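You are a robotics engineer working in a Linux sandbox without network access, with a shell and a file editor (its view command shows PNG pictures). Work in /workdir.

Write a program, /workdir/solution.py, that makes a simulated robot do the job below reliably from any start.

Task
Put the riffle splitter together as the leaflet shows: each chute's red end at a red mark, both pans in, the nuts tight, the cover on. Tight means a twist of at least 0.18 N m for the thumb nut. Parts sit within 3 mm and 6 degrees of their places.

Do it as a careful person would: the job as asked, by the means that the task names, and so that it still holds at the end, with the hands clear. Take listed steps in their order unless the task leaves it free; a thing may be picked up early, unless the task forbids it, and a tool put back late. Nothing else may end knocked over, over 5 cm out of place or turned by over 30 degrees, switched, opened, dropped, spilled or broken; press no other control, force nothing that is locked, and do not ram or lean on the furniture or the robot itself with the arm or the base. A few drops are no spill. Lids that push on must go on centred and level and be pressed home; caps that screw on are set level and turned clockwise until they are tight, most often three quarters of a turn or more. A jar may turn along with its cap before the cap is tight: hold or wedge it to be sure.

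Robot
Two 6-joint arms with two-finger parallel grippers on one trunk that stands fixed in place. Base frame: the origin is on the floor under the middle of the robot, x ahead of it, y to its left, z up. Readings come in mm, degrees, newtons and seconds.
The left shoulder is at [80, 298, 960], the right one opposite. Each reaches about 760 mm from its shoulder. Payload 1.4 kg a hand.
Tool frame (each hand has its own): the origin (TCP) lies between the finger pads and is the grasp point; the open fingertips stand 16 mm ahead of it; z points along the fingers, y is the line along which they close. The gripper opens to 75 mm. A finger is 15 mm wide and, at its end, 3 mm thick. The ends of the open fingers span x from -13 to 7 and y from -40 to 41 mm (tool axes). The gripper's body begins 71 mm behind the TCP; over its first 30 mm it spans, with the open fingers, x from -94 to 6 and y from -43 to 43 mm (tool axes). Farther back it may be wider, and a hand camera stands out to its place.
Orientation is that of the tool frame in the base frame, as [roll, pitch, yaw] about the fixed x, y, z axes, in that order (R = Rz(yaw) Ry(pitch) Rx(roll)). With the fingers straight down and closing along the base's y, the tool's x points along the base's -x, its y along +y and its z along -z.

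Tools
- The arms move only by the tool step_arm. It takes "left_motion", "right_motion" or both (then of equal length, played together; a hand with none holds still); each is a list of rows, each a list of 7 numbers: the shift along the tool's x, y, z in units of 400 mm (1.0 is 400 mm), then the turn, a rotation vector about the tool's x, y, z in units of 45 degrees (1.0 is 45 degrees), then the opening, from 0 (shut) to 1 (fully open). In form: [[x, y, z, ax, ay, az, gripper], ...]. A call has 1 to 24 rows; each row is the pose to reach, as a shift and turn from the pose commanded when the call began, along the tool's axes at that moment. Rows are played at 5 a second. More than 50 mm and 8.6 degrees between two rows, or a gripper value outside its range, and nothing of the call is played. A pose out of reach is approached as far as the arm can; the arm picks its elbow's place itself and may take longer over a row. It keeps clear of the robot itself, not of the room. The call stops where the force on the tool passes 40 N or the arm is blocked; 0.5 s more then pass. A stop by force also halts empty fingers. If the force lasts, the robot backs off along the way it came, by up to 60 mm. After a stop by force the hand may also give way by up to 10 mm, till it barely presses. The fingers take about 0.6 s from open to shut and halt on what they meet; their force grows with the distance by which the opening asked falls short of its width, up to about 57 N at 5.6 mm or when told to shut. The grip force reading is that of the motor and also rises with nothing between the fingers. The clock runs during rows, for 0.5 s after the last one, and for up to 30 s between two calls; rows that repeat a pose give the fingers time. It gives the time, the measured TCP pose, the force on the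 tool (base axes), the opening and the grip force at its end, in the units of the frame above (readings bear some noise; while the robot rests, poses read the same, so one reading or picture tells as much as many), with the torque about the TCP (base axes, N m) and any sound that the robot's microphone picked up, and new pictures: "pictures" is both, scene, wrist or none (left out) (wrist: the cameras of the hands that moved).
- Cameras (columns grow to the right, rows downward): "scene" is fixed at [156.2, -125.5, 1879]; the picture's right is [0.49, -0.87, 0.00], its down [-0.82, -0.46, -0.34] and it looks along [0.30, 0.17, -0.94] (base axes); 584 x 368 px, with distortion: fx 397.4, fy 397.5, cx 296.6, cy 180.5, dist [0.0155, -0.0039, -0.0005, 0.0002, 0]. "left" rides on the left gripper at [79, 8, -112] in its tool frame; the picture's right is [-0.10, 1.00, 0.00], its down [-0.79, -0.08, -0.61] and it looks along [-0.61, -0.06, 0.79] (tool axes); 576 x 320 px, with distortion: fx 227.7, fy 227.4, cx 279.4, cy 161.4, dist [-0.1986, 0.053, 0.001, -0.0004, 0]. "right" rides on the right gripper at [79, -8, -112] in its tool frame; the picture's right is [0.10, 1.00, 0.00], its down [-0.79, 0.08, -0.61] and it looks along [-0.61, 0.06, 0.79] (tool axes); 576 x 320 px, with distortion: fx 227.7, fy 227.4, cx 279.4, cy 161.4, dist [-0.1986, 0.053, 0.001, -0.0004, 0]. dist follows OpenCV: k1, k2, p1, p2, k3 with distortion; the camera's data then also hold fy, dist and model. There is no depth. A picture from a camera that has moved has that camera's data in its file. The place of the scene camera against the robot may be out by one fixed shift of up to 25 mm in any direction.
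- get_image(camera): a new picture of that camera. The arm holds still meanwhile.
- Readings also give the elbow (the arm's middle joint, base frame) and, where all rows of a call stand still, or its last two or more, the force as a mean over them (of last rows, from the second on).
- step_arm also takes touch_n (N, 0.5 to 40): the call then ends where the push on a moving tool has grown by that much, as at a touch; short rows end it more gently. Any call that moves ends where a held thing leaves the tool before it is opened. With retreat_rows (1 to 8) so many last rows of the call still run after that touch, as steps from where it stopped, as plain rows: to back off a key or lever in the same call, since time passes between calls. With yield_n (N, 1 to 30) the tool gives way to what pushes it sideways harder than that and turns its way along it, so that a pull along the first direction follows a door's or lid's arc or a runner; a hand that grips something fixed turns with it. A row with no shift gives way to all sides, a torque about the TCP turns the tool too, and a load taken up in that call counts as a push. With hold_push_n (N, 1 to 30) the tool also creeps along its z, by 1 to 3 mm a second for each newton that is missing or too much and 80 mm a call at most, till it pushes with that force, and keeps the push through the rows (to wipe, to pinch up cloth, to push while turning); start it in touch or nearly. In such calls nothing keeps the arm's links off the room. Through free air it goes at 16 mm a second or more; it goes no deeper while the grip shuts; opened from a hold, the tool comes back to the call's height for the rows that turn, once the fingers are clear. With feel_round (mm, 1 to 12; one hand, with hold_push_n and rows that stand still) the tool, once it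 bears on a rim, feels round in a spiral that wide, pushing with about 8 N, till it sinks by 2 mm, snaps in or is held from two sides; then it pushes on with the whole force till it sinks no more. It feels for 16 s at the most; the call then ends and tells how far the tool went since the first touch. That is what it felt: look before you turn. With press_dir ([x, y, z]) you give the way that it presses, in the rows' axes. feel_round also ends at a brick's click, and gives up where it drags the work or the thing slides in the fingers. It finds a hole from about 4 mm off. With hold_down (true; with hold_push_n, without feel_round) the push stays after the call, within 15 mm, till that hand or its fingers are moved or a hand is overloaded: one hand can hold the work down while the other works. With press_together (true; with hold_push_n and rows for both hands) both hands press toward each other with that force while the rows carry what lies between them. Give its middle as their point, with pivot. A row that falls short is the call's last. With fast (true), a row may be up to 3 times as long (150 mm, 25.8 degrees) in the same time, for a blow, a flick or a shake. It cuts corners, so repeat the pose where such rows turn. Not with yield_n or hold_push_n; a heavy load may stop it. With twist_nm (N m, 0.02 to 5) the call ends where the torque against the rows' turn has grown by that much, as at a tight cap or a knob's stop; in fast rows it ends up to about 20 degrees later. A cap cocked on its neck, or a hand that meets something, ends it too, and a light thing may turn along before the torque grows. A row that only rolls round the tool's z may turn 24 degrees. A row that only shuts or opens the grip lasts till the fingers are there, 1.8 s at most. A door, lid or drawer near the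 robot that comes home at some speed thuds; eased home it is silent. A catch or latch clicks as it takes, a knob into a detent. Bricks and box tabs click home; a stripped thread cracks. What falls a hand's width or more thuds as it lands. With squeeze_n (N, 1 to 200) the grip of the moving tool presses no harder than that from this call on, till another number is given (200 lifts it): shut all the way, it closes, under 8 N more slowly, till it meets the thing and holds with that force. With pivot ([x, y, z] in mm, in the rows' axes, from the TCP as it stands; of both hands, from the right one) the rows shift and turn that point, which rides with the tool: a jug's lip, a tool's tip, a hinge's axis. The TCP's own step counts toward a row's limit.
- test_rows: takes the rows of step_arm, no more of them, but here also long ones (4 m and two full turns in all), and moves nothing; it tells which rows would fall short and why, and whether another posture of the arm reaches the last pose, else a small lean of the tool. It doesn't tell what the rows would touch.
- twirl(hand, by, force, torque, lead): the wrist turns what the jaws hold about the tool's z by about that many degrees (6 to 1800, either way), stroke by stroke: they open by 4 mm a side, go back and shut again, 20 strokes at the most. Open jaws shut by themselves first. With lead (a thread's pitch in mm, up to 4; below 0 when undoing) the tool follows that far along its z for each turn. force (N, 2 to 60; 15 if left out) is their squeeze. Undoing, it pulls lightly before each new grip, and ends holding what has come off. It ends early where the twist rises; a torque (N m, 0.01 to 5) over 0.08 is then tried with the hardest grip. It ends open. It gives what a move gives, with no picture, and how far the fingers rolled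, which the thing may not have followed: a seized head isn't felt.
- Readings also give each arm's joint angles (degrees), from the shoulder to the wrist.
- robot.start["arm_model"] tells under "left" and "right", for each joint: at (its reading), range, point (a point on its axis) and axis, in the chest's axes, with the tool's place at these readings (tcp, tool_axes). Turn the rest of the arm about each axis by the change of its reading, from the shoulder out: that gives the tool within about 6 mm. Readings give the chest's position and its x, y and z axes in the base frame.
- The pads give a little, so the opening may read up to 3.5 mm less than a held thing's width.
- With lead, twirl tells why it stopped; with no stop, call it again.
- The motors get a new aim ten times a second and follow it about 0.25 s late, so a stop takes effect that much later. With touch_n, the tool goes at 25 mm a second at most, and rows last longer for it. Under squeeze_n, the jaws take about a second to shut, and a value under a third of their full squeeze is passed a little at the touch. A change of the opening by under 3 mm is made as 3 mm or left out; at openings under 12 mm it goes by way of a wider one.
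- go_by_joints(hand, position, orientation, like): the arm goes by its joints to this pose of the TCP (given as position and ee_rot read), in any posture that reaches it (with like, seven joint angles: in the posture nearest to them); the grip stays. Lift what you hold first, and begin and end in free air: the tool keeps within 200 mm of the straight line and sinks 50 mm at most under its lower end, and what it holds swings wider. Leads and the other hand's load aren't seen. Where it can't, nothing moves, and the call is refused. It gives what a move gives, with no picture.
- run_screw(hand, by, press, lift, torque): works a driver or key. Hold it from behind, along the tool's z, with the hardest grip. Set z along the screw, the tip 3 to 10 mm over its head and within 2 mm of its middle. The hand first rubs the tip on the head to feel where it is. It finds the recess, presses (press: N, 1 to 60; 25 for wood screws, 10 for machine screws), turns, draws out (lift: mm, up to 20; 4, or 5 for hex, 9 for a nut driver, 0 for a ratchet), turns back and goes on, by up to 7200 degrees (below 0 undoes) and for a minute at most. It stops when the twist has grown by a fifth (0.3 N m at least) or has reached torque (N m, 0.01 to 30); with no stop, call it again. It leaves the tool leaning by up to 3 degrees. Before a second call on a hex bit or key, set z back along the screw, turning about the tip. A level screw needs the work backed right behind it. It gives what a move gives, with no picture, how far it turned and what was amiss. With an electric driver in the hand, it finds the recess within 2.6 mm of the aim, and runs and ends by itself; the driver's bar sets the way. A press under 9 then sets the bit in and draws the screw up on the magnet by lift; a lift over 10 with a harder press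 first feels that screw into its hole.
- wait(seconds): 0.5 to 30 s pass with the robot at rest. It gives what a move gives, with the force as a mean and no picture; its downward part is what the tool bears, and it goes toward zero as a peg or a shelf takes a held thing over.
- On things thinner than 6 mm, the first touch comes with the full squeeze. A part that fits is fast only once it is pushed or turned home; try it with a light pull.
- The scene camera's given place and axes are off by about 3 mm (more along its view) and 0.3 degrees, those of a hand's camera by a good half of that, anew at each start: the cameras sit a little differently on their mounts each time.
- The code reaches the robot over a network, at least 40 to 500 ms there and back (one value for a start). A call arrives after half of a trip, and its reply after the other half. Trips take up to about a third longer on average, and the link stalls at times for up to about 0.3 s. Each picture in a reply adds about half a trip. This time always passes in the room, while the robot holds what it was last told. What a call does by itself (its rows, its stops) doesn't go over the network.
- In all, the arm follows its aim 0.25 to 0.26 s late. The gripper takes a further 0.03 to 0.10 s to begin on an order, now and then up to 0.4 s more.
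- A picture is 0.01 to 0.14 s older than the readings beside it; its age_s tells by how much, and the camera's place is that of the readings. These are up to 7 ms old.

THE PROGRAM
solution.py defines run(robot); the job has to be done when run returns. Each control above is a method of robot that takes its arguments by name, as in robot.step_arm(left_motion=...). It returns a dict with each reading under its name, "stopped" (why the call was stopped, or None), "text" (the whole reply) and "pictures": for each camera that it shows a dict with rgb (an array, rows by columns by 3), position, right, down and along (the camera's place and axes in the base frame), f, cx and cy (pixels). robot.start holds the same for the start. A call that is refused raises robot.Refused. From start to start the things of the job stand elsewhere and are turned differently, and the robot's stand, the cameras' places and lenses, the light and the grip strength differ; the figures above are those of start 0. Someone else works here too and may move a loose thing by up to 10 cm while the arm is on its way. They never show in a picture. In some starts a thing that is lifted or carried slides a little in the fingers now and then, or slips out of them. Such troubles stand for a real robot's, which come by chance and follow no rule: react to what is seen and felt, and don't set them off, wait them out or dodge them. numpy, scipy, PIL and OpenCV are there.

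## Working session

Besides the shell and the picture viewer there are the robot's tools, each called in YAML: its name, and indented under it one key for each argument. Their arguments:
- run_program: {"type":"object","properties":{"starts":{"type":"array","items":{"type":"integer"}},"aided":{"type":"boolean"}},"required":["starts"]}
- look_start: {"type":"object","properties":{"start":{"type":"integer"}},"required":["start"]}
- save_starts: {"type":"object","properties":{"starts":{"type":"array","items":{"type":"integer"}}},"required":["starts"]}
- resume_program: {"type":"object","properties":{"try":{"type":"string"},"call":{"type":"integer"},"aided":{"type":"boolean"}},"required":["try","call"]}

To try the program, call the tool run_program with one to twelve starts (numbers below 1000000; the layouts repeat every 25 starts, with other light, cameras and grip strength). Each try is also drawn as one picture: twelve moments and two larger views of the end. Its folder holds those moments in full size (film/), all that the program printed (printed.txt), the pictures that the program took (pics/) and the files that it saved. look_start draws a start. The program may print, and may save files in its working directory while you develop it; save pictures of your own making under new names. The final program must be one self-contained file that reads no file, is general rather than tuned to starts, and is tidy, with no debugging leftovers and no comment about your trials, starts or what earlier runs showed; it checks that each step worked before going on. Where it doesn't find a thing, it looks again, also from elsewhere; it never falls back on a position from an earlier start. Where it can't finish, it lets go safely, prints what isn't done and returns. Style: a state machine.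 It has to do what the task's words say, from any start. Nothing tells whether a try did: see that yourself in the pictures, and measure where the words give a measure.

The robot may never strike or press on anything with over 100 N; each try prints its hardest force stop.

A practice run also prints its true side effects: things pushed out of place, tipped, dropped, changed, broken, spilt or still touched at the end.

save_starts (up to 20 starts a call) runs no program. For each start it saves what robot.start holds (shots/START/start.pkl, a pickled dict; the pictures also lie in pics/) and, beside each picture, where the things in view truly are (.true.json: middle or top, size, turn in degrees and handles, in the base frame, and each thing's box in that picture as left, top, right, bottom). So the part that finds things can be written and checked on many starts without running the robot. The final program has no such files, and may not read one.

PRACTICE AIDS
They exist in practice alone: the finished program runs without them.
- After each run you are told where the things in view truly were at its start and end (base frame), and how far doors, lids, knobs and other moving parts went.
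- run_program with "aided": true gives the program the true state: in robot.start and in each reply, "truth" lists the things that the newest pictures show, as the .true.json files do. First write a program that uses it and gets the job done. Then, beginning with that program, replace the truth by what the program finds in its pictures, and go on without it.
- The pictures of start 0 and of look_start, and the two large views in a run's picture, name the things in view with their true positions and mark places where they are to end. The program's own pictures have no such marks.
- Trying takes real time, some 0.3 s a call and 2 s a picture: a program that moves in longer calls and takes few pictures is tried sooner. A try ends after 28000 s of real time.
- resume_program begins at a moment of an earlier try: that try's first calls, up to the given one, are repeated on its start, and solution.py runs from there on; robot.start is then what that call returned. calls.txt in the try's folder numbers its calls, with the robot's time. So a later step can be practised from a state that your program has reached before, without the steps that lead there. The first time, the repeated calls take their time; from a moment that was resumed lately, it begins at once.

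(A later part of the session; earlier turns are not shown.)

```bash
cd /workdir; cat src/i_plan.py src/j_eyes.py
```

```text
# ---------------------------------------------------------------- choosing the next move
# A seat is a place on the frame; poses are the ways in which a part may lie in it. A move takes a part
# with one arm and grip to a goal: one of a seat's poses, or (with no seat) a place on the bench from
# which it can be taken anew. A pan may be set down short of its seat by along, and is then pushed home.


class Seat:
    def __init__(self, name, kind, poses):
        self.name, self.kind, self.poses = name, kind, poses


Move = namedtuple('Move', 'cost part arm grip seat goal along')
Push = namedtuple('Push', 'cost arm tip place tools')    # the fingertips' leading edge, its goal on the frame, the tool's way
HOVER = 36.0
PAN_SHORT = 78.0
PUSH_OPENING = 6.0
RELEASE = 14.0        # by which the fingers open to let go of a fitted part


def leaflet_steps(far_first):
    """The seats in the leaflet's order; those of one step may be filled in any order."""
    chutes = [[Seat('chute %d' % (i + 1), 'chute', [flat(0, SLOT_PITCH * (4.5 - i), SLOT_FLOOR, 180 * (i % 2))])
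               for i in range(first, 10, 2)] for first in ((0, 1) if far_first else (1, 0))]
    pans = [Seat(name, 'pan', [flat(k * BAY_X, 0, PLATE_TOP, yaw) for yaw in (0, 180)]) for name, k in (('far pan', 1), ('near pan', -1))]
    nuts = [Seat(name, 'nut', [flat(0, k * STUD_Y, NUT_LOOSE, yaw) for yaw in range(0, 360, 15)])
            for name, k in (('left nut', 1), ('right nut', -1))]
    hopper, cover = (Seat(kind, kind, [flat(0, 0, z, yaw) for yaw in (0, 180)]) for kind, z in (('hopper', SHELF_TOP), ('cover', COVER_SEAT)))
    return [pans[:1], pans[1:], *chutes, [hopper], nuts[:1], nuts[1:], [cover]]


def grip_end(goal, grip):
    """1 if the hand is at the left end of a part that lies at goal on the frame, else -1."""
    return 1 if (goal @ grip.pose)[1, 3] > goal[1, 3] else -1


def pan_slope(along):
    """The slope of a pan with its front in the bay and its bottom on the bay's end rim."""
    return np.degrees((RIM_TOP - PLATE_TOP) / (PAN_END + 89 - along)) if along > 2 else 0.0


def way_in(kind, goal, end, along):
    """Poses on the frame that a part passes on its way to goal; it is let go in the last one."""
    if kind == 'chute':
        return [shift(3, goal[1, 3], 126) @ ry(-10) @ shift(0, -goal[1, 3], -SLOT_FLOOR + 5) @ goal, shift(z=14) @ goal]
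    if kind == 'pan':
        front = goal[:3, 3] - end * PAN_END * EY
        return [shift(*front) @ shift(x * np.sign(goal[0, 3]), end * y, z) @ rx(end * slope) @ shift(*-front) @ goal
                for x, y, z, slope in ((10, max(along, 9), 30, 8), (0, max(along, 9), 0, 8), (0, along, 0, pan_slope(along)))]
    return [shift(z=HOVER) @ goal, goal]


def strain(room, least):
    """The cost of leaving the joints this little room; infinite below least."""
    return np.where(room < least, np.inf, np.clip(9 - room, 0, None) ** 2 / 18)


class Planner:
    """Finds the cheapest move that brings a loose part to, or nearer to, one of some seats."""

    def __init__(self, arms, frame, bench, failures, lenient=False):
        self.arms, self.frame, self.bench, self.failures = arms, frame, bench, failures
        self.belief, self.known = frame.belief, {}
        self.grips = {kind: grips + [arm.grip._replace(pose=inv(arm.load().pose)) for arm in arms if arm.load() and arm.load().kind == kind]
                      for kind, grips in GRIPS.items()}
        self.movable = [part for part in self.belief.parts if lenient and part.holder is None and part is not frame]

    def squeeze(self, arm, tool, opening, part, fingers=True):
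        """The cost of how near the hand comes to things other than part; infinite if too near to one that has to stay."""
        key = (arm, (tool * 100).round().astype(int).tobytes(), opening, part)
            pieces = hand_pieces(arm.sign, tool, opening)
            fixed = [(other.shape, other.where()) for other in self.belief.parts if other is not part and other not in self.movable]
            body = clearance(pieces[2:], self.belief.walls + fixed, 16)
            tips = clearance(pieces[:2], self.belief.walls + fixed, 7) if fingers and body > 4 else 7
            self.known[key] = (np.inf if body < 4 or tips < 1.5 else
                               (16 - body) ** 2 / 50 + (7 - tips) ** 2 / 15 + 3 * len(self.in_the_way(pieces, part)))

    def in_the_way(self, pieces, part):
        return [other for other in self.movable if other is not part and clearance(pieces, [(other.shape, other.where())], 4) < 4]

    def reach_costs(self, arm, poses, grips):
        """Costs, as far as the joints go, of each grip on a part at each of these poses."""
        tools = poses[:, None] @ np.array([grip.pose for grip in grips])
        room = np.minimum(arm.room(tools), arm.room(shift(z=HOVER) @ tools) + 1)
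        return strain(room, 2) + [grip.cost for grip in grips]

    def room_cost(self, arm, part, pose, grip):
        return sum(self.squeeze(arm, shift(z=z) @ pose @ grip.pose, grip.opening, part) / share for z, share in ((0, 1), (HOVER, 3)))

    def takes(self, part):
        """Ways (cost, arm, index of the grip) in which the joints could take a part, cheapest first."""
        grips = GRIPS[part.kind]
        if part.holder in self.arms:
            return [(0.0, part.holder, len(grips))]
        costs = [(cost + self.failures[part, arm, id(grip)] + 0.3 * self.failures[part], arm, i) for arm in self.arms
                 for i, (grip, cost) in enumerate(zip(grips, self.reach_costs(arm, part.where()[None], grips)[0])) if cost < np.inf]
        return sorted(costs, key=lambda way: way[0])

    def take_cost(self, arm, part, grip):
        return 0.0 if part.holder is arm else self.room_cost(arm, part, part.where(), grip)

    def fits(self, seats):
        """Moves without a part, by arm and index of the grip, in which the joints could fill these seats."""
        kind, found = seats[0].kind, defaultdict(list)
        for seat, along in product(seats, (0.0, PAN_SHORT) if kind == 'pan' else (0.0,)):
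            for goal, arm, end in product(seat.poses, self.arms, (1, -1)):
                chosen = [(i, grip) for i, grip in enumerate(self.grips[kind]) if grip.fitting and grip_end(goal, grip) == end]
                if not chosen:
                    continue
                poses = self.frame.where() @ np.array(way_in(kind, goal, end, along))
                costs = strain(arm.room(poses[:, None] @ np.array([grip.pose for _, grip in chosen])).min(0), 3)
                for (i, grip), cost in zip(chosen, costs + along / 50 + 0.3 * self.failures[seat.name]):
                    if cost < np.inf:
                        found[arm, i].append(Move(cost, None, arm, grip, seat, goal, along))
        return {key: sorted(moves, key=lambda move: move.cost) for key, moves in found.items()}

    def fit_cost(self, move, part):
        end = grip_end(move.goal, move.grip)
        cost = max(self.squeeze(move.arm, self.frame.where() @ pose @ move.grip.pose, move.grip.width + RELEASE, part, part.kind != 'chute')
                   for pose in way_in(part.kind, move.goal, end, move.along)[1:])
        if move.along and cost < np.inf:
            push = self.pushes(part, move.goal, end, move.along)
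            cost += push.cost / 4 if push else np.inf
        return cost

    def pushes(self, pan, goal, end, along):
        """The best way to push a pan home, by the outside of its rear wall or the inside of its front wall, or None."""
        key = (pan, goal[0, 3], end, along)
            walls = ([(end * PAN_END, roll, 33) for roll in (30, 40, 50, 60)]
                     + [(end * (5 - PAN_END), roll, 38) for roll in (-10, 0, 10)])
            ways = []
            for arm, yaw, lean, (y, roll, z), x in product(self.arms, range(-30, 31, 10), range(0, 33, 8), walls, (0, 9)):
                tool = hold((0, 0, 0), end * yaw, lean, -end * roll)
                tips = apply(tool, corners_of((-8, 6.5), (-6, 6), (FINGERTIP,)))
                lead = tips[end * tips[:, 1] < (end * tips[:, 1]).min() + 1].mean(0)
                place = shift(goal[0, 3] + x * np.sign(goal[0, 3]), y, z)
                poses = np.array([self.frame.where() @ place @ shift(*(end * back * EY - lead)) @ tool for back in (-6, 20, along + 12)])
                cost = strain(arm.room(poses).min(), 3) + abs(yaw) / 60 + x / 20
                ways += [Push(cost, arm, inv(tool) @ shift(*lead), place, poses)] * bool(cost < np.inf)
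            ways = [way._replace(cost=way.cost + max(self.squeeze(way.arm, pose, PUSH_OPENING, pan) for pose in way.tools)) for way in ways]
            self.known[key] = min((way for way in ways if way.cost < np.inf), key=lambda way: way.cost, default=None)

    def direct(self, parts, fits):
        options = sorted(((cost + move.cost, part, move) for part in parts for cost, arm, i in self.takes(part)
                          for move in fits.get((arm, i), ())), key=lambda option: option[0])
        best = None
        for cost, part, move in options:
            if best and cost > best.cost:
                break
            cost += self.take_cost(move.arm, part, move.grip)
            cost += self.fit_cost(move, part) if cost < np.inf else 0
            if cost < (best.cost if best else np.inf):
                best = move._replace(cost=cost, part=part)
        return best

    def spots(self, part, others):
        """Upright poses on the bench with free room round them, and their costs."""
        x, y = self.bench.half
        places = apply(self.bench.pose, corners_of(np.arange(30 - x, x, 28), np.arange(30 - y, y, 35), (0,)))
        near = np.min([shape.distance(apply(inv(pose), places + 4 * EZ)) for shape, pose in others], axis=0)
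        places = places[near > part.shape.high[:2].min() + 16]
        yaws = (0,) if part.kind == 'nut' else range(0, 360, 20)
        poses = np.array([flat(*place, yaw) for place in places for yaw in yaws])
        corners = corners_of(*zip(part.shape.low, part.shape.high))
        edge = self.bench.inside(corners @ poses[:, :3, :3].transpose(0, 2, 1) + poses[:, None, :3, 3]).min(1)
        way = sum(np.linalg.norm(poses[:, :2, 3] - other.where()[:2, 3], axis=1) for other in (part, self.frame))
        keep = edge > 14
        return poses[keep], (way / 400 + np.clip(45 - edge, 0, None) / 20)[keep]

    def staged(self, part, fits, keep_out=()):
        """A move to a place on the bench from which one of fits can take the part; with no fits, to any place."""
        grips = self.grips[part.kind]
        others = [*self.belief.walls, *keep_out] + [(other.shape, other.where()) for other in self.belief.parts if other is not part]
        firsts = [(cost + self.take_cost(arm, part, grips[i]), arm, i) for cost, arm, i in self.takes(part)]
        seconds = [(min((move.cost + self.fit_cost(move, part) for move in moves[:8]), default=np.inf), *key)
                   for key, moves in fits.items()] if fits else firsts
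        poses, costs = self.spots(part, others)
        tables = []
        for ways in (firsts, seconds):
            ways = [way for way in ways if way[0] < np.inf]
            if not ways or not len(poses):
                return None
            tables.append((ways, np.hstack([cost + self.reach_costs(arm, poses, grips[i:i + 1]) for cost, arm, i in ways])))
        costs = costs + sum(table.min(1) for _, table in tables)
        best = None
        for n in np.argsort(costs)[:400]:
            if costs[n] >= (best.cost - 0.5 if best else np.inf):
                break
            room = clearance([(part.shape, shift(z=26) @ poses[n])], [(s, shift(z=26) @ T) for s, T in others], 26)
            if room < 13:
                continue
            chosen = [min(((table[n, k] - table[n].min() + self.room_cost(ways[k][1], part, poses[n], grips[ways[k][2]]), k)
                           for k in np.argsort(table[n])[:8] if table[n, k] < np.inf)) for ways, table in tables]
            cost = costs[n] + (26 - room) / 10 + chosen[0][0] + chosen[1][0]
            if cost < (best.cost if best else np.inf):
                _, arm, i = tables[0][0][chosen[0][1]]
                best = Move(cost, part, arm, grips[i], None, poses[n], 0.0)
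        return best

    def put_away(self, part):
        """A move that sets a held part down in a free place, or else where it was taken."""
        return self.staged(part, None) or Move(0.0, part, part.holder, self.grips[part.kind][-1], None, part.source, 0.0)

    def choose(self, seats, parts):
        fits = self.fits(seats)
        best = self.direct(parts, fits)
        if not fits or best and best.cost < 5:
            return best
        parts = sorted(parts, key=lambda part: min((way[0] for way in self.takes(part)), default=np.inf))
        move = next(filter(None, (self.staged(part, fits) for part in parts)), None)
        return move if move and not (best and best.cost < move.cost + 1.5) else best

    def clearing(self, seats, parts):
        """A move that takes a loose part out of the way of one that brings a part to these seats."""
        lenient = Planner(self.arms, self.frame, self.bench, self.failures, lenient=True)
        move = lenient.choose(seats, parts)
        if not move:
            return None
        poses, end = [move.part.where(), shift(z=HOVER) @ move.part.where()], grip_end(move.goal, move.grip)
        poses += list(self.frame.where() @ way_in(move.part.kind, move.goal, end, move.along)) if move.seat else [move.goal]
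        hand = [piece for pose in poses for piece in hand_pieces(move.arm.sign, pose @ move.grip.pose, move.grip.opening)]
        if move.along:
            push = lenient.pushes(move.part, move.goal, end, move.along)
            hand += [piece for tool in push.tools for piece in hand_pieces(push.arm.sign, tool, PUSH_OPENING)]
        return next(filter(None, (self.staged(part, None, hand) for part in lenient.in_the_way(hand, move.part))), None)

    def next_move(self, seats, spare):
        """The next move toward filling one of seats; an empty spare seat may serve to pass a part from arm to arm."""
        held = [arm.load() for arm in self.arms if arm.load()]
        if held:
            hopeful = held[0].kind == seats[0].kind and self.failures['since the take'] < 3
            return hopeful and self.choose(seats, held) or self.put_away(held[0])
        parts = [part for part in self.belief.parts if part.kind == seats[0].kind and part.seat in (None, *spare)]
        loose = [part for part in parts if not part.seat]
        return (self.choose(seats, parts) or self.clearing(seats, parts)
                or (self.choose(spare, loose) if spare and loose == parts else None))


# ---------------------------------------------------------------- looking about

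SAME = np.eye(4)
RESTING = spread(.5, .5, .05, .05, .05, .5)
FRAME_VIEWS = (((-126, 90, 175), -15, 8), ((-82, 114, 150), -45, 16), ((-118, -10, 130), 0, 16))     # aim, yaw, lean
SECOND_LOOKS = ((0, 8), (-40, 20), (40, 20))                                                          # yaw, lean
SIDE_VIEWS = (((-130, 240), 0, 0), ((170, 330), 0, 24), ((-60, 390), 15, 0), ((30, 420), 30, 8), ((90, 220), -30, 16),
              ((-130, 400), 0, 0), ((-120, 60), -30, 0), ((200, 430), 15, 32), ((100, 60), -30, 24))


def slab(height):
    s = Shape(5000)
    s.box((0, 1200), (-1000, 1000), (-1, height), NOTHING, False)
    return s, SAME


class Eyes:
    """Keeps the belief in step with what the cameras show."""

    def __init__(self, robot):
        self.robot, self.belief, self.bench = robot, Belief(BENCH_HEIGHT), Bench()
        self.arms = [Arm(robot, self.belief, side) for side in ('left', 'right')]
        self.frame, self.label_votes = None, 0.0
        self.unchecked, self.lost = [], []          # parts let go on the frame; parts that are not where they were

    def parts(self, kind):
        return [part for part in self.belief.parts if part.kind == kind]

    def missing(self):
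        return [kind for kind, count in COUNTS.items() if len(self.parts(kind)) < count]

    def use(self, arm):
        """Clears the way for this arm."""
        for other in self.arms:
            if other is not arm:
                other.park()

    def wary(self, unknown):
        """While things are unknown the hands keep well above the bench."""
        self.belief.unknown = [slab(60)] * unknown

    def chart(self, arm, view):
        self.bench.add(Overview(view, arm.camera()[0]))
        self.belief.walls = [self.bench.walls(), self.bench.leaflet(self.frame.pose)]

    def look(self, arm):
        view = arm.view()
        found = self.belief.observe(view, arm, self.belief.parts)
        snap(self.belief, view, arm, found, sys._getframe(1).f_code.co_name)  # DEV
        return view

    def look_at(self, arm, point, yaw, lean, distance):
        arm.travel(arm.viewpoint(point, yaw, lean, distance), 0, look=True)
        return self.look(arm)

    def look_at_frame(self, arm, aim, yaw, lean):
        arm.travel(arm.viewpoint(self.frame.pose[:3, 3] + np.multiply(aim, (1, arm.sign, 1)), yaw * arm.sign, lean, 40), 0, look=True)

    def refit(self, part, view, arm, doubt):
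        """Fits a part that matches badly anew from farther off, and keeps that if it is clearly better."""
        saved, match, shown = self.belief.save(), part.match, part.shown
        if match < 0.5 and shown >= 8:
            self.belief.loosen(part.index, doubt)
            self.belief.observe(view, arm, [part], 6)
            note('  refit', part.kind, shown, match, part.shown, part.match)  # DEV
            if part.match < max(match + 0.2, 0.45) or part.shown < 0.6 * shown:
                self.belief.restore(saved)
                part.match, part.shown = match, shown

    def lose(self, part, arm):
        note('LOST', part.kind, part.where()[:3, 3])  # DEV
        self.lost.append((arm, part.kind, part.where()))
        self.belief.parts.remove(part)

    def fallen(self, kind, pose):
        """Where a part ends if it falls straight down from pose."""
        others = [(part.shape, part.where()) for part in self.belief.parts if not isinstance(part.holder, Limb)]
        while (room := clearance([(SHAPES[kind], pose)], others)) > 1.5:
            pose = shift(z=-room) @ pose
        return pose

    def retrieve(self, arm, kind, pose, seats):
        """Looks for a part round the pose where it was lost: on the bench, in the seats below, and on what lies below."""
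        below = self.fallen(kind, pose)
        seats = [self.frame.where() @ seat for seat in seats]
        options = sorted((seat for seat in seats if np.linalg.norm((seat - pose)[:2, 3]) < 20),
                         key=lambda seat: np.linalg.norm(gap(pose, seat)))[:2] + [below] * bool(below[2, 3] > 5)
        self.use(arm)
        for yaw, lean in SECOND_LOOKS:
            if kind not in self.missing():
                break
            view = self.look_at(arm, below[:3, 3], yaw, lean, 130)
            self.review(arm, view, toppled=True)
            for option in options:
                part = kind in self.missing() and prove(self.belief, view, arm, kind, option, spread(3, 3, 6, 4, 4, 3), 0.5)
                if part:
                    part.put(self.frame, part.pose, spread(1.5, 1.5, 2, 2, 2, 1.5))
                    self.unchecked.append(part)

    def review(self, arm, view, toppled=False):
        """Looks for the missing parts in a picture, and anew for those that it does not bear out."""
        camera, doubtful = arm.camera()[0], {}
        for part in [part for part in self.belief.parts if part.holder is None and part.kind in COUNTS]:
            shares = np.minimum(list(backing(part, view, camera).values()), 1)
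            near = np.linalg.norm(part.pose[:3, 3] - camera[:3, 3]) < 400
            if len(shares) and (near or shares.max() < 0.5) and (shares.min() < 1 or part.match < 0.3 < part.shown / 60):
                doubtful[part] = shares.mean()
        self.belief.parts = [part for part in self.belief.parts if part not in doubtful]
        overview = Overview(view, camera) if self.missing() else None
        for rests in ({kind: [rest] for kind, rest in UPRIGHT.items()}, TOPPLED)[:1 + toppled]:
            for kind in self.missing():
                for part in detect(self.belief, self.bench, view, arm, overview, kind, rests[kind]):
                    note('found', kind, part.pose[:3, 3].round(), round(yaw_of(part.pose)), round(tilt_of(part.pose)))  # DEV
                    self.belief.loosen(part.index, RESTING)
        for part, share in doubtful.items():
            note('doubt', part.kind, part.pose[:2, 3], part.shown, part.match, share)  # DEV
            twin = next((new for new in self.parts(part.kind) if np.abs(gap(part.pose, new.where())).max() < 5), None)
            others = [(other.shape, other.where()) for other in self.belief.parts]
            if twin:
                self.belief.parts[self.belief.parts.index(twin)] = part
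                part.pose, part.index, part.match = twin.pose, twin.index, twin.match
            elif share > 0.55 and part.kind in self.missing() and clearance([(part.shape, shift(z=3) @ part.pose)], others, 0) > -3:
                self.belief.parts.append(part)
            else:  # DEV
                note('GONE')  # DEV

    def spot_frame(self):
        """Finds the frame's blue plate roughly, from above or else from a hand."""
        for camera in ('scene', 'scene', 'left', 'right'):
            picture = self.robot.get_image(camera=camera)['pictures'][camera]
            arm = next((arm for arm in self.arms if arm.side == camera), None)
            view = View(picture, arm.mount(), arm.width) if arm else View(picture)
            patch = largest_patch(Overview(view, shift(z=-self.belief.height - PLATE_TOP) @ camera_pose(picture)).materials == BLUE, 7)
            if patch and np.all(np.abs(patch[1] - (100, 150)) < (30, 45)):
                return self.belief.add('frame', patch[0], spread(20, 20, .05, .05, .05, 3))
            self.use(None)
        raise Trouble('the frame is not to be seen')

    def fix_frame(self, arm):
        """Looks at the frame from three sides, which also tells the arm's hidden errors."""
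        self.use(arm)
        for aim in FRAME_VIEWS:
            self.look_at_frame(arm, *aim)
            view, saved = arm.view(), self.belief.save()
            self.belief.align(view, arm, self.frame)
            found = self.belief.observe(view, arm, self.belief.parts, 8)
            snap(self.belief, view, arm, found, 'fix')  # DEV
            if self.frame.match < 0.5:
                self.belief.restore(saved)
                continue
            if arm is self.arms[1]:
                self.chart(arm, view)
            label = view.project(apply(inv(arm.camera()[0]) @ self.frame.pose, corners_of((-80, -72, -64), (104, 112, 120), (PLATE_TOP,))))
            self.label_votes += np.float32([0, -1, 1, 0, 0, 0])[view.material_at(label[None])].sum()
            arm.fixed = True
        if not arm.fixed:
            raise Trouble('the %s camera does not make out the frame' % arm.side)

    def sweep(self, arm, views, least=0, toppled=False):
        """Looks over an arm's side of the bench, at least from so many places, until nothing is missing."""
        for count, (aim, yaw, lean) in enumerate(views):
            if count >= least and not self.missing():
                break
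            self.use(arm)
            view = self.look_at(arm, self.frame.pose[:3, 3] + (aim[0], aim[1] * arm.sign, 0), yaw * arm.sign, lean, 150)
            if least:
                self.chart(arm, view)
            self.review(arm, view, toppled)

    def survey(self):
        self.wary(True)
        for arm in self.arms:
            if not arm.fixed and arm.width > 70:
                self.belief.observe(arm.view(), arm, [Fingers(arm, arm.width)])
        self.frame = self.frame or self.spot_frame()
        for arm in self.arms:
            self.fix_frame(arm)
        for arm in self.arms[::-1]:
            self.sweep(arm, SIDE_VIEWS[:3], 3)
        self.wary(False)
```

```bash
cd /workdir; cat src/f_belief.py src/f_find.py
```

```text
# ---------------------------------------------------------------- what is known, and how well
# One Kalman filter holds the bench's height, each arm's hidden errors and the pose of each part.
# Its coordinates are those of the base frame, but with z = 0 on the bench top.

BENCH_HEIGHT = 740.0                  # first guess
OFFSETS, DRIFT, MOUNT = slice(0, 6), slice(6, 12), slice(12, 18)
DRIFT_SIGMA = np.array([.2, .25, .3, .3, .3, .3])
BACKLASH = np.array([.15, .05, .05, .05, .11, .11])
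BLOOM = 1.0                           # pixels by which a black outline may seem wider or narrower all round


class Limb:
    """The hidden errors of one arm and its camera."""

    def __init__(self, belief, sign, mount):
        self.belief, self.sign, self.given_mount = belief, sign, mount
        self.errors = np.zeros(18)
        self.index = belief.grow(spread(*[2.5] * 6, *DRIFT_SIGMA, 1.3, 1.3, 2.8, .2, .2, .2))
        self.q, self.slack = np.zeros(6), np.zeros(6)
        belief.limbs.append(self)

    def read(self, q, heading):
        """Takes in new joint readings, reached in the directions of heading."""
        keep = np.exp(-np.linalg.norm(q - self.q) / 30)
        self.slack = np.clip(self.slack - heading * np.abs(q - self.q), -BACKLASH, BACKLASH)
        self.q = q
        self.errors[DRIFT] *= keep
        self.belief.loosen(self.index[DRIFT], spread(*DRIFT_SIGMA) * (1 - keep ** 2), keep)

    def hidden(self):
        """True joint angles less their readings."""
        return self.errors[OFFSETS] + self.errors[DRIFT] + self.slack

    def mount(self):
        return self.given_mount @ shift(*self.errors[MOUNT][:3]) @ turn(self.errors[MOUNT][3:])

    def where(self, q=None):
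        return shift(z=-self.belief.height) @ chain(self.sign, (self.q if q is None else q) + self.hidden())[0]

    def joints(self, pose):
        """The readings at which the tool truly has this pose."""
        return joints_for(self.sign, shift(z=self.belief.height) @ pose) - self.hidden()

    def placed(self):
        """The tool's pose, and its twist for each entry of the state."""
        T, axes, points = chain(self.sign, self.q + self.hidden())
        rates = np.zeros((6, len(self.belief.cov)))
        rates[2, 0] = -1
        rates[:, self.index[OFFSETS]] = rates[:, self.index[DRIFT]] = twists(axes, points - self.belief.height * EZ)
        return shift(z=-self.belief.height) @ T, rates

    def camera(self):
        T, rates = self.placed()
        T = T @ self.mount()
        rates[:, self.index[MOUNT]] = body_twists(T)
        return T, rates


def image_normals(view, local, points, tangents, outs):
    """Pixels of edge points, their outward normals in the picture, and how squarely each edge is seen."""
    seen = apply(local, points)
    pixels = view.project(seen)
    along = view.project(seen + tangents @ local[:3, :3].T) - pixels
    normals = unit(along[:, ::-1] * [1, -1])
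    outward = np.sum((view.project(seen + outs @ local[:3, :3].T) - pixels) * normals, 1)
    return pixels, np.where(outward[:, None] < 0, -normals, normals), np.linalg.norm(along, axis=1) * seen[:, 2] / view.lens[0, 0]


class Part:
    """A part with its pose on its holder: the bench (None), a limb or another part."""
    masked = True

    def __init__(self, belief, kind, pose, cov, holder=None):
        self.belief, self.kind, self.shape = belief, kind, SHAPES.get(kind)
        self.holder, self.pose = holder, pose
        self.index = belief.grow(cov) if cov is not None else None
        self.match = self.shown = 0
        self.seat = self.source = None

    def where(self):
        return self.holder.where() @ self.pose if self.holder else self.pose

    def placed(self):
        T, rates = self.holder.placed() if self.holder else (np.eye(4), np.zeros((6, len(self.belief.cov))))
        T = T @ self.pose
        if self.index is not None:
            rates[:, self.index] = body_twists(T)
        return T, rates

    def put(self, holder, where, cov):
        self.holder, self.pose = holder, inv(holder.where()) @ where if holder else where
        self.belief.loosen(self.index, cov, 0)

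    def edges(self, view, camera):
        """The edge points that the camera sees: their places on the part, normals in the picture and kinds."""
        local = inv(camera) @ self.where()
        eye = inv(local)[:3, 3]
        points, tangents, outs, materials, kinds = self.shape.outline(eye, np.clip(np.linalg.norm(eye) / 40, 3, 9))
        pixels, normals, square = image_normals(view, local, points, tangents, outs)
        keep = (apply(local, points)[:, 2] > 30) & view.open_at(pixels) & (square > 0.2)
        points, pixels, normals, materials, kinds = (a[keep] for a in (points, pixels, normals, materials, kinds))
        if not len(points):
            return points, normals, kinds
        seen = apply(local, points)
        rays = np.vstack([unit(seen), view.rays(pixels + 2.2 * normals), view.rays(pixels - 1.2 * normals)])
        depth, material = (a.reshape(3, -1) for a in self.belief.cast(camera, rays, self.belief.parts))
        far, border = np.linalg.norm(seen, axis=1), kinds < 0
        kinds = np.where(border, np.where(materials == BLACK, DARK, HUE), kinds)
        plain = (material[1] != materials) & (material[2] == materials) & ((kinds == DARK) | (BLUENESS[material[1]] > 0))
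        keep = (depth[0] > far - 3) & (depth[1] > far - 12) & (plain | ~border)
        flip = (kinds == HUE) & (BLUENESS[materials] < BLUENESS[material[1]])
        return points[keep], np.where(flip[:, None], -normals, normals)[keep], kinds[keep]

    def support(self, view, camera):
        """For each colour that the part brings into the picture, the share of its pixels that do show it."""
        seen = apply(inv(camera) @ self.where(), self.shape.skin)
        pixels = view.project(seen[seen[:, 2] > 0.5 * np.linalg.norm(seen, axis=1)]).clip(0, view.size)
        if len(pixels) < len(seen) / 3:
            return {}
        pixels = np.stack(np.meshgrid(*np.linspace(pixels.min(0), pixels.max(0), 44).T), -1)
        shown, area = view.material_at(pixels).ravel(), np.prod(pixels[1, 1] - pixels[0, 0])
        rays, others = view.rays(pixels), [part for part in self.belief.parts if part is not self]
        (behind, plain), (depth, own) = (self.belief.cast(camera, rays, parts) for parts in (others, [self]))
        counts = (depth < behind) & (shown != NOTHING) & (plain != NOTHING) & (COLOUR[own] != COLOUR[plain])
        chosen = {colour: counts & (COLOUR[own] == colour) for colour in (BLUE, STEEL, RED)}
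        return {colour: float(np.mean(COLOUR[shown[these]] == colour)) for colour, these in chosen.items()
                if these.sum() * area > (14 if colour == RED else 60)}


class Fingers(Part):
    """The open fingers' outline, which tells how the camera sits on the hand."""
    masked = False

    def __init__(self, limb, width):
        super().__init__(limb.belief, 'fingers', np.eye(4), None, limb)
        lines = (((6, 2.9, 12), (6, 6.65, -9), 1), ((6, 9.2, -17), (6, 17.9, -38), 1), ((-15.2, 0, 8), (-36.6, 0, -25), -1))
        self.lines = np.array([[(point + width / 2 * EY) * flip, unit(np.subtract(b, a)) * flip, out * EY * flip]
                               for a, b, out in lines for point in np.linspace(a, b, 9) for flip in (1, np.array([1, -1, 1]))])

    def edges(self, view, camera):
        normals = image_normals(view, inv(camera) @ self.where(), *self.lines.transpose(1, 0, 2))[1]
        return self.lines[:, 0], normals, np.full(len(normals), DARK)


class Belief:
    def __init__(self, height):
        self.height, self.cov = height, spread(20)
        self.limbs, self.parts, self.walls, self.unknown = [], [], [], []

    def grow(self, cov):
        old = len(self.cov)
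        self.cov = block_diag(self.cov, cov)
        return np.arange(old, len(self.cov))

    def loosen(self, index, cov, keep=1.0):
        self.cov[index] *= keep
        self.cov[:, index] *= keep
        self.cov[np.ix_(index, index)] += cov

    def add(self, kind, pose, cov):
        self.parts.append(Part(self, kind, pose, cov))
        return self.parts[-1]

    def save(self):
        return (self.height, [limb.errors.copy() for limb in self.limbs], [(part, part.pose) for part in self.parts],
                self.cov.copy())

    def restore(self, saved, change=None):
        self.height, self.cov, self.parts = saved[0], saved[3].copy(), [part for part, _ in saved[2]]
        change = np.zeros(len(self.cov)) if change is None else change
        self.height += change[0]
        for limb, errors in zip(self.limbs, saved[1]):
            limb.errors = errors + change[limb.index]
        for part, pose in saved[2]:
            part.pose = pose @ shift(*change[part.index[:3]]) @ turn(change[part.index[3:]])

    def cast(self, camera, rays, parts):
        """Depth and material along rays of the camera, with these parts on the bench."""
        down = -rays @ camera[2, :3]
        depth = np.where(down > 0.05, camera[2, 3] / np.maximum(down, 0.05) + 2, np.inf)
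        material = np.where(down > 0.05, BENCH, NOTHING)
        for shape, pose in self.walls + [(part.shape, part.where()) for part in parts]:
            local = inv(camera) @ pose
            near = np.flatnonzero(np.linalg.norm(np.cross(rays, apply(local, shape.middle)), axis=1) < shape.radius)
            if len(near):
                d, m = shape.cast(inv(local)[:3, 3], rays[near] @ local[:3, :3])
                front = d < depth[near]
                depth[near[front]], material[near[front]] = d[front], m[front]
        return depth, material

    @staticmethod
    def rows(view, camera, part, points, normals):
        """Where points of a part fall in the picture, and how their shifts along normals depend on the state."""
        pose, rates = part.placed()
        world = apply(pose, points)
        seen = apply(inv(camera[0]), world)
        pull = np.einsum('ni,nij->nj', normals, view.slopes(seen)) @ camera[0][:3, :3].T
        return view.project(seen), np.c_[pull, np.cross(world, pull) * np.radians(1)], rates - camera[1]

    def align(self, view, limb, frame):
        """Brings the frame's blue roughly onto the blue of a picture, from farther off than its edges would be found."""
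        pixels = np.stack(np.meshgrid(*[np.arange(0., size, 4) for size in view.size]), -1)
        blue = cv2.copyMakeBorder(np.float32([0, 1, -1, -1, -1, 0])[view.material_at(pixels)], *[25] * 4, cv2.BORDER_CONSTANT)
        for _ in range(2):
            camera = limb.camera()
            drawn = self.cast(camera[0], view.rays(pixels), [frame])[1].reshape(pixels.shape[:2]) == BLUE
            scores = cv2.matchTemplate(blue, drawn.astype(np.float32), cv2.TM_CCORR)
            miss = 4.0 * (np.array(cv2.minMaxLoc(scores)[3]) - 25)
            _, rows, rates = self.rows(view, camera, frame, np.tile([-30, 0, 20], (2, 1)), np.eye(2))
            rows = rows @ rates
            gain = self.cov @ rows.T @ np.linalg.inv(rows @ self.cov @ rows.T + spread(2, 2))
            self.restore(self.save(), gain @ miss)

    def leap(self, view, limb, parts):
        """Tries a grid of the three changes of state that move the picture most; gives the best and the doubt left."""
        camera, rates, fits = limb.camera(), [], []
        for part in parts:
            points, normals, kinds = part.edges(view, camera[0])
            if len(points) >= 4:
                pixels, rows, twist = self.rows(view, camera, part, points, normals)
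                rates.append(rows @ twist)
                fits.append(view.responses(pixels, normals, kinds, 22, part.masked)[1])
        if sum(map(len, rates)) < 12:
            return np.zeros(len(self.cov)), self.cov
        rates, fits = np.vstack(rates), gaussian_filter1d(np.sqrt(np.vstack(fits).clip(0, 0.4)), 1.5, axis=1)
        power, patterns = (a[..., -3:] for a in np.linalg.eigh(rates @ self.cov @ rates.T))
        ways = self.cov @ rates.T @ patterns / np.sqrt(power)
        moves = rates @ ways
        counts = np.clip(np.percentile(np.abs(moves), 85, axis=0) * 3.6, 1, 14).astype(int)
        grid = corners_of(*[np.linspace(-4, 4, 2 * count + 1) for count in counts])
        at = (2 * grid @ moves.T + fits.shape[1] / 2).astype(int).clip(0, fits.shape[1] - 1)
        scores = fits[np.arange(len(fits)), at].sum(1) - 0.05 * np.sqrt(len(fits)) * np.sum(grid ** 2, axis=1)
        return ways @ grid[scores.argmax()], self.cov - ways * (1 - (0.9 / counts) ** 2) @ ways.T

    def observe(self, view, limb, parts, rounds=4):
        """Fits the state to the edges of these parts in one picture; each part notes how well it matched."""
        saved, prior = self.save(), self.cov.copy()
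        change, rough = self.leap(view, limb, parts)
        self.restore(saved, change)
        cov = rough
        for step in range(rounds):
            found, camera = [], limb.camera()
            for part in parts:
                points, normals, kinds = part.edges(view, camera[0])
                part.shown, part.match = len(points), 0.0
                if len(points) < 4:
                    continue
                pixels, rows, rates = self.rows(view, camera, part, points, normals)
                wide, tight = (np.sqrt(np.sum(rows @ (rates @ c @ rates.T) * rows, 1).clip(0)) for c in (rough, cov))
                sigma = np.maximum(np.minimum(wide, 14) * 0.5 ** step, 2 * tight.clip(0.5, 7))
                offset, strength = view.find_edges(pixels, normals, kinds, sigma, part.masked)
                weight = np.clip(strength / 0.25, 0, 1) ** 2 * (strength > 0.06)
                part.match = float(np.mean((strength > 0.08) & (np.abs(offset) < 1.5)))
                found.append((part, points, normals, pixels + offset[:, None] * normals, weight, sigma, kinds == DARK))
            for _ in range(3):
                info, drive, camera = np.zeros_like(prior), np.zeros(len(prior)), limb.camera()
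                for part, points, normals, goals, weight, sigma, dark in found:
                    pixels, rows, rates = self.rows(view, camera, part, points, normals)
                    miss = np.sum((goals - pixels) * normals, 1)
                    w = weight / (1 + (miss / (0.8 * sigma)) ** 2) ** 2 / (1.0 + (0.5 * sigma) ** 2)
                    weighted = rows.T * w - np.outer(rows.T @ (w * dark), w * dark) / (w @ dark + BLOOM ** -2)
                    info += rates.T @ (weighted @ rows) @ rates
                    drive += rates.T @ (weighted @ miss)
                cov = np.linalg.solve(np.eye(len(prior)) + prior @ info, prior)
                change = cov @ (drive + info @ change)
                self.restore(saved, change)
        self.cov = (cov + cov.T) / 2
        return found




# ---------------------------------------------------------------- finding things
# Pictures are laid onto a grid on the bench top. A part shows there by the outline of its top.

CELL, CORNER, CELLS = 2.0, np.array([100.0, -850.0]), (425, 850)
GROUND = np.c_[np.indices(CELLS).reshape(2, -1).T * CELL + CORNER, np.zeros(np.prod(CELLS))]
ON_BENCH = spread(2.5, 2.5, .1, .1, .1, 3)
GREY_SHARE = dict(chute=0.33, nut=0.68, pan=0.88, hopper=0.85, cover=0.92)     # of a part's pixels, at the least
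RED_SHARE = 0.42

# A way to rest: the part's pose under the middle of its top, that top's outline and height, the materials
# that may show at the point anchor of the top, and the turns to try. Points in a plane are complex numbers.
Rest = namedtuple('Rest', 'pose outline height materials anchor yaws')


def oblong(x, y):
    """Points on a rectangle, and the doubled angles of their normals."""
    t, u = (np.linspace(-0.85, 0.85, int(np.clip(size / 4, 2, 8))) for size in (x, y))
    return np.r_[t * x + 1j * y, t * x - 1j * y, 1j * u * y + x, 1j * u * y - x], np.repeat([-1, 1], [2 * len(t), 2 * len(u)])


def circle(radius):
    ring = np.exp(2j * np.pi * np.arange(16) / 16)
    return radius * ring, ring ** 2


def lying(kind, turned, step=5):
    """The rest of a box-like part that has been turned over."""
    corners = apply(turned, [SHAPES[kind].low, SHAPES[kind].high])
    x, y, z = np.abs(corners[1] - corners[0]) / 2
    return Rest(shift(*(z * EZ - corners.mean(0))) @ turned, oblong(x, y), 2 * z, (STEEL, BLACK), 0, np.arange(0, 360, step))


HALF_TURN = np.arange(-90, 90, 2.5)
UPRIGHT = dict(chute=Rest(np.eye(4), oblong(25.5, 6.5), 50, (RED,), 22, np.arange(0, 360, 5)),
               pan=Rest(np.eye(4), oblong(29, 86.4), 42, (STEEL, BLACK), 0, HALF_TURN),
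               hopper=Rest(np.eye(4), oblong(45, 93), 46, (STEEL, BLACK), 45, np.arange(0, 360, 2.5)),
               cover=Rest(np.eye(4), oblong(47, 95), 9.5, (STEEL, BLACK), 0, HALF_TURN),
               nut=Rest(np.eye(4), circle(13), 14, (BLACK,), 0, [0]))
TOPPLED = dict(chute=[lying('chute', turned) for turned in (rx(90), rx(-90), ry(90), ry(-90))],
               pan=[lying('pan', turned, 2.5) for turned in (ry(90), rx(180))], hopper=[], cover=[], nut=[])


class Overview:
    """A picture as seen from straight above: the material in each cell, and the direction of its edges."""

    def __init__(self, view, camera):
        self.eye = camera[:3, 3]
        seen = apply(inv(camera), GROUND)
        far = np.linalg.norm(seen, axis=1)
        pixels = view.project(seen).clip(-9, 1e4).reshape(*CELLS, 2)
        steep = (seen[:, 2] > 0.5 * far) & (self.eye[2] > 0.42 * far)
        self.materials = view.material_at(pixels) * (steep.reshape(CELLS) & view.open_at(pixels))
        colours = np.log(view.sample(cv2.GaussianBlur(view.rgb, (0, 0), 0.6), pixels) + 8)
        slope = sum(way * cv2.Sobel(colours, -1, *order, scale=1 / 8) for way, order in ((1, (0, 1)), (1j, (1, 0))))
        field = np.mean(slope * slope, axis=2) * (self.materials != NOTHING)
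        field /= np.abs(field) + 0.03 ** 2
        self.field = cv2.GaussianBlur(field.real, (0, 0), 0.7) + 1j * cv2.GaussianBlur(field.imag, (0, 0), 0.7)

    def outlines(self, rest, cells, level):
        """Poses of a part that has its anchor in one of these cells, best outline first, each with its score."""
        scale = self.eye[2] / (self.eye[2] - rest.height - level)
        points, normals = rest.outline
        scores = []
        for spin in np.exp(1j * np.radians(rest.yaws)):
            offsets = (points - rest.anchor) * spin * scale / CELL
            offsets = (offsets.real.round() * CELLS[1] + offsets.imag.round()).astype(int)
            found = self.field.take(cells[:, None] + offsets, mode='clip') * np.conj(normals * spin ** 2).astype(np.complex64)
            scores.append((found.real - 0.5 * np.abs(found.imag)).clip(-0.1).mean(1))
        scores, places = np.array(scores), self.eye[:2] + (GROUND[cells, :2] - self.eye[:2]) / scale
        while scores.size and scores.max() > (0.3 if len(rest.yaws) > 1 else 0.42):
            i, j = np.unravel_index(scores.argmax(), scores.shape)
            yield scores[i, j], flat(*places[j], level, rest.yaws[i]) @ shift(-rest.anchor) @ rest.pose
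            scores[np.ix_(np.abs(wrap(np.array(rest.yaws) - rest.yaws[i])) < 12, np.linalg.norm(places - places[j], axis=1) < 12)] = 0


def largest_patch(mask, closing):
    """Centre, half sizes and turn of the rectangle round the largest patch of cells; the turn is within 45 degrees."""
    mask = cv2.morphologyEx(mask.astype(np.uint8), cv2.MORPH_OPEN, np.ones((3, 3)))
    count, labels, stats, _ = cv2.connectedComponentsWithStats(cv2.morphologyEx(mask, cv2.MORPH_CLOSE, np.ones((closing, closing))))
    if count < 2:
        return None
    points = GROUND[labels.ravel() == 1 + stats[1:, cv2.CC_STAT_AREA].argmax(), :2]
    centre, size, angle = cv2.minAreaRect(points.astype(np.float32))
    yaw = wrap(angle, 90)
    return flat(*centre, 0, yaw), np.array(size if abs(wrap(angle - yaw, 180)) < 45 else size[::-1]) / 2


class Bench:
    """The bench top as far as it has been seen; walls are taken to stand behind it and at its right end."""

    def __init__(self):
        self.seen, self.bare = np.zeros(CELLS), np.zeros(CELLS)
        self.pose, self.half = np.eye(4), np.zeros(2)

    def add(self, overview):
        self.seen += overview.materials != NOTHING
        self.bare += overview.materials == BENCH
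        self.pose, self.half = largest_patch(self.bare > 0.4 * self.seen, 9) or (self.pose, self.half)

    def inside(self, points):
        """How far each point lies from the nearest edge."""
        return (self.half - np.abs(apply(inv(self.pose), points)[..., :2])).min(-1)

    def walls(self):
        s, (x, y) = Shape(5000), self.half
        s.box((x, x + 200), (-y - 200, y + 900), (0, 900), NOTHING, False)
        s.box((-x - 900, x), (-y - 200, -y), (0, 900), NOTHING, False)
        return s, self.pose

    def leaflet(self, frame):
        """The leaflet, whose foot hides the bench behind the frame."""
        xs, ys = np.linspace(5, 100, 14), np.linspace(-200, 200, 28)
        outside, inside = (np.vstack([corners_of(-k * np.array([3, 9]), ys, (0,)),
                                      corners_of(xs, np.outer((1, -1), 211 + k * np.array([3, 9])).ravel(), (0,))]) for k in (1, -1))
        points, signs = np.vstack([outside, inside]), np.repeat([1, -1], len(inside))
        places = apply(frame, corners_of(np.arange(100, 260, 2), np.arange(-150, 150, 4), (0,)))
        best = []
        for yaw in yaw_of(self.pose) + np.arange(-9, 9.1, 1.5):
            cells = (((places[:, None] + apply(rz(yaw), points))[..., :2] - CORNER) / CELL).round().astype(int)
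            scores = (self.bare > 0).take(cells @ (CELLS[1], 1), mode='clip') @ signs
            best.append((scores.max(), *places[scores.argmax()], yaw))
        return SHAPES['leaflet'], flat(*max(best)[1:])


def backing(part, view, camera):
    """For each colour of a part that is in view, its support as a multiple of what is convincing."""
    return {colour: share / (RED_SHARE if colour == RED else GREY_SHARE[part.kind])
            for colour, share in part.support(view, camera).items()}


def plausible(part, view, camera):
    shares = backing(part, view, camera)
    return min(shares.values(), default=0) > 0.6 and (RED in shares or part.kind != 'chute')


def guesses(belief, bench, camera, overview, rest, level):
    """Scored poses for a part that rests in this way on something level, where nothing known accounts for the picture."""
    lattice = np.zeros(CELLS, bool)
    step = len(rest.materials)
    lattice[::step, ::step] = True
    fitting = np.isin(overview.materials, rest.materials)
    hidden = (overview.materials == NOTHING) & (cv2.dilate(fitting.astype(np.uint8), np.ones((31, 31))) > 0)
    cells = np.flatnonzero(lattice & (fitting | hidden & (np.abs(rest.outline[0]).max() > 60)))
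    scale = 1 - (rest.height + level) / overview.eye[2]
    cells = cells[bench.inside(overview.eye + (GROUND[cells] - overview.eye) * scale) > -10]
    expected = belief.cast(camera, unit(apply(inv(camera), GROUND[cells])), belief.parts)[1]
    return overview.outlines(rest, cells[~np.isin(expected, rest.materials)], level)


def prove(belief, view, limb, kind, pose, cov, least):
    """Adds and returns a part near pose, if its edges match at least that well and its colours do not speak against it."""
    saved = belief.save()
    part = belief.add(kind, pose, cov)
    belief.observe(view, limb, [part])
    shares = backing(part, view, limb.camera()[0])
    note('try', kind, pose[:3, 3].round(), part.shown, round(part.match, 2), round(least, 2), np.array(list(shares.values())))  # DEV
    if part.shown >= 10 and part.match > least and min(shares.values(), default=2) > 1 and (RED in shares or kind != 'chute'):
        return part
    belief.restore(saved)


def detect(belief, bench, view, limb, overview, kind, rests, level=0.0):
    """Adds the parts of a kind that the picture shows and that are not yet known; returns them."""
    camera, added = limb.camera()[0], []
    options = [(*guess, rest) for rest in rests
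               for guess in islice(guesses(belief, bench, camera, overview, rest, level), 6 * COUNTS[kind] + 4)]
    for score, pose, rest in sorted(options, key=lambda option: -option[0]):
        others = belief.walls[1:] + [(part.shape, part.where()) for part in belief.parts]
        if sum(part.kind == kind for part in belief.parts) == COUNTS[kind]:
            break
        if clearance([(SHAPES[kind], shift(z=1) @ pose)], others, 0) > -3 and plausible(Part(belief, kind, pose, None), view, camera):
            added.append(prove(belief, view, limb, kind, pose, about(inv(rest.pose), ON_BENCH), max(0.4, 0.9 - score)))
    return list(filter(None, added))
```

```bash
cd /workdir; cat lg.sh; grep -n "MOVE nut\|missed the nut\|reach\|GONE\|doubt nut\|LOST nut" runs/021_start110/log.txt | head -40; grep -n "MOVE nut\|missed the nut" runs/021_start108/log.txt runs/021_start114/log.txt| head -40
```

```text
#!/bin/bash
# lg.sh RUN START [grep pattern] [width] [from] [to] [max lines]
echo "## $2"; grep -vE " pic |stops so far|KEY stopped in" /workdir/runs/$1_start$2/log.txt | grep -E "${3:-.}" | sed -E 's/^\[([0-9]+) [0-9]+s [0-9]+r\]/\1/; s/ +/ /g; s/\[ /[/g; s/ \]/]/g' | awk -v a=${5:-0} -v b=${6:-99999} '$1+0>=a && $1+0<=b' | cut -c1-${4:-150} | head -${7:-50}
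64:[24 89s 161r] TROUBLE out of the left arm's reach
473:[414 1168s 2461r] MOVE nut [ 651. -340.    0.] right to left nut cost 1.1 lean 41 along 0.0
528:[528 1560s 3036r] MOVE nut [ 728. -318.    0.] right to [ 462. -281.] cost 19.0 lean 39 along 0.0
533:[536 1585s 3066r] TROUBLE the fingers missed the nut
536:[537 1587s 3071r] MOVE nut [ 728. -318.    0.] right to [ 462. -281.] cost 21.4 lean 39 along 0.0
539:[538 1591s 3076r] doubt nut [ 727.83 -316.41] 28 0.14 0.77
542:[544 1603s 3090r] TROUBLE the fingers missed the nut
545:[545 1605s 3094r] MOVE nut [ 728. -316.    0.] right to [ 462. -281.] cost 23.4 lean 39 along 0.0
548:[546 1609s 3098r] doubt nut [ 728.81 -314.37] 27 0.0 0.1
549:[546 1609s 3098r] GONE
557:[549 1620s 3113r] GONE
runs/021_start108/log.txt:557:[468 1174s 2443r] MOVE nut [ 599. -189.   -0.] right to [ 408. -194.] cost 3.6 lean 20 along 0.0
runs/021_start108/log.txt:570:[482 1214s 2496r] MOVE nut [ 411. -193.    0.] left to left nut cost 1.0 lean 35 along 0.0
runs/021_start108/log.txt:637:[640 1650s 3107r] MOVE nut [ 705. -322.    0.] right to right nut cost 2.0 lean 41 along 0.0
runs/021_start108/log.txt:661:[664 1717s 3210r] TROUBLE the fingers missed the nut
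runs/021_start114/log.txt:380:[287 804s 1739r] MOVE nut [ 717. -235.   -0.] right to [ 442. -186.] cost 7.9 lean 46 along 0.0
runs/021_start114/log.txt:393:[299 839s 1800r] MOVE nut [ 442. -184.   -0.] left to left nut cost 1.1 lean 41 along 0.0
runs/021_start114/log.txt:456:[466 1274s 2561r] MOVE nut [ 734. -314.   -0.] right to right nut cost 5.2 lean 46 along 0.0
runs/021_start114/log.txt:593:[752 2087s 3883r] TROUBLE the fingers missed the nut
runs/021_start114/log.txt:604:[761 2114s 3940r] TROUBLE the fingers missed the nut
runs/021_start114/log.txt:615:[770 2143s 4005r] TROUBLE the fingers missed the nut
runs/021_start114/log.txt:626:[780 2173s 4078r] TROUBLE the fingers missed the nut
runs/021_start114/log.txt:648:[790 2192s 4129r] TROUBLE the fingers missed the nut
```

```bash
cd /workdir; cat runs/021_start110/printed.txt | head -20; ls runs/021_start110; cat tp.py; cat multi.py
```

```text
Not done: the right nut is not in place; the cover is not in place. Last trouble: no way to fill the seat of the right nut.
calls.txt
film
film.png
log.txt
obs
pics
printed.txt
solution.py
state.pkl
states
tape.pkl
import sys,pickle,numpy as np
np.set_printoptions(precision=1,suppress=True,linewidth=200)
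def tape(run):
    T=[];f=open(f'/workdir/runs/{run}/tape.pkl','rb')
    while True:
        try:T.append(pickle.load(f))
        except EOFError:return T
if __name__=='__main__':
    T=tape(sys.argv[1]); s=sys.argv[2]
    for n in range(int(sys.argv[3]),int(sys.argv[4])+1):
        r=T[n]
        if s+'_position' in r: print(n,r['clock'],r[s+'_position'],r[s+'_joint angles'],r[s+'_contact_force'],r[s+'_width'],(r['stopped'] or '')[:60])
import sys,cv2,glob,numpy as np
# multi.py "018_start6:12,13 018_start12:14" cols scale [crop]
o=[]
for spec in sys.argv[1].split():
    r,idx=spec.split(':')
    for i in eval('['+idx+']'):
        im=cv2.imread(f'/workdir/runs/{r}/obs/{i:03d}.jpg')
        if len(sys.argv)>4: x0,x1,y0,y1=eval(sys.argv[4]); im=im[y0:y1,x0:x1].copy(); cv2.putText(im,f'{i}',(5,25),0,.8,(0,255,255),2)
        sc=float(sys.argv[3]); o.append(cv2.resize(im,None,fx=sc,fy=sc,interpolation=cv2.INTER_AREA if sc<1 else cv2.INTER_CUBIC))
cols=int(sys.argv[2])
while len(o)%cols: o.append(np.zeros_like(o[0]))
cv2.imwrite('/workdir/tmp/a.png',np.vstack([np.hstack(o[i:i+cols]) for i in range(0,len(o),cols)]))
```

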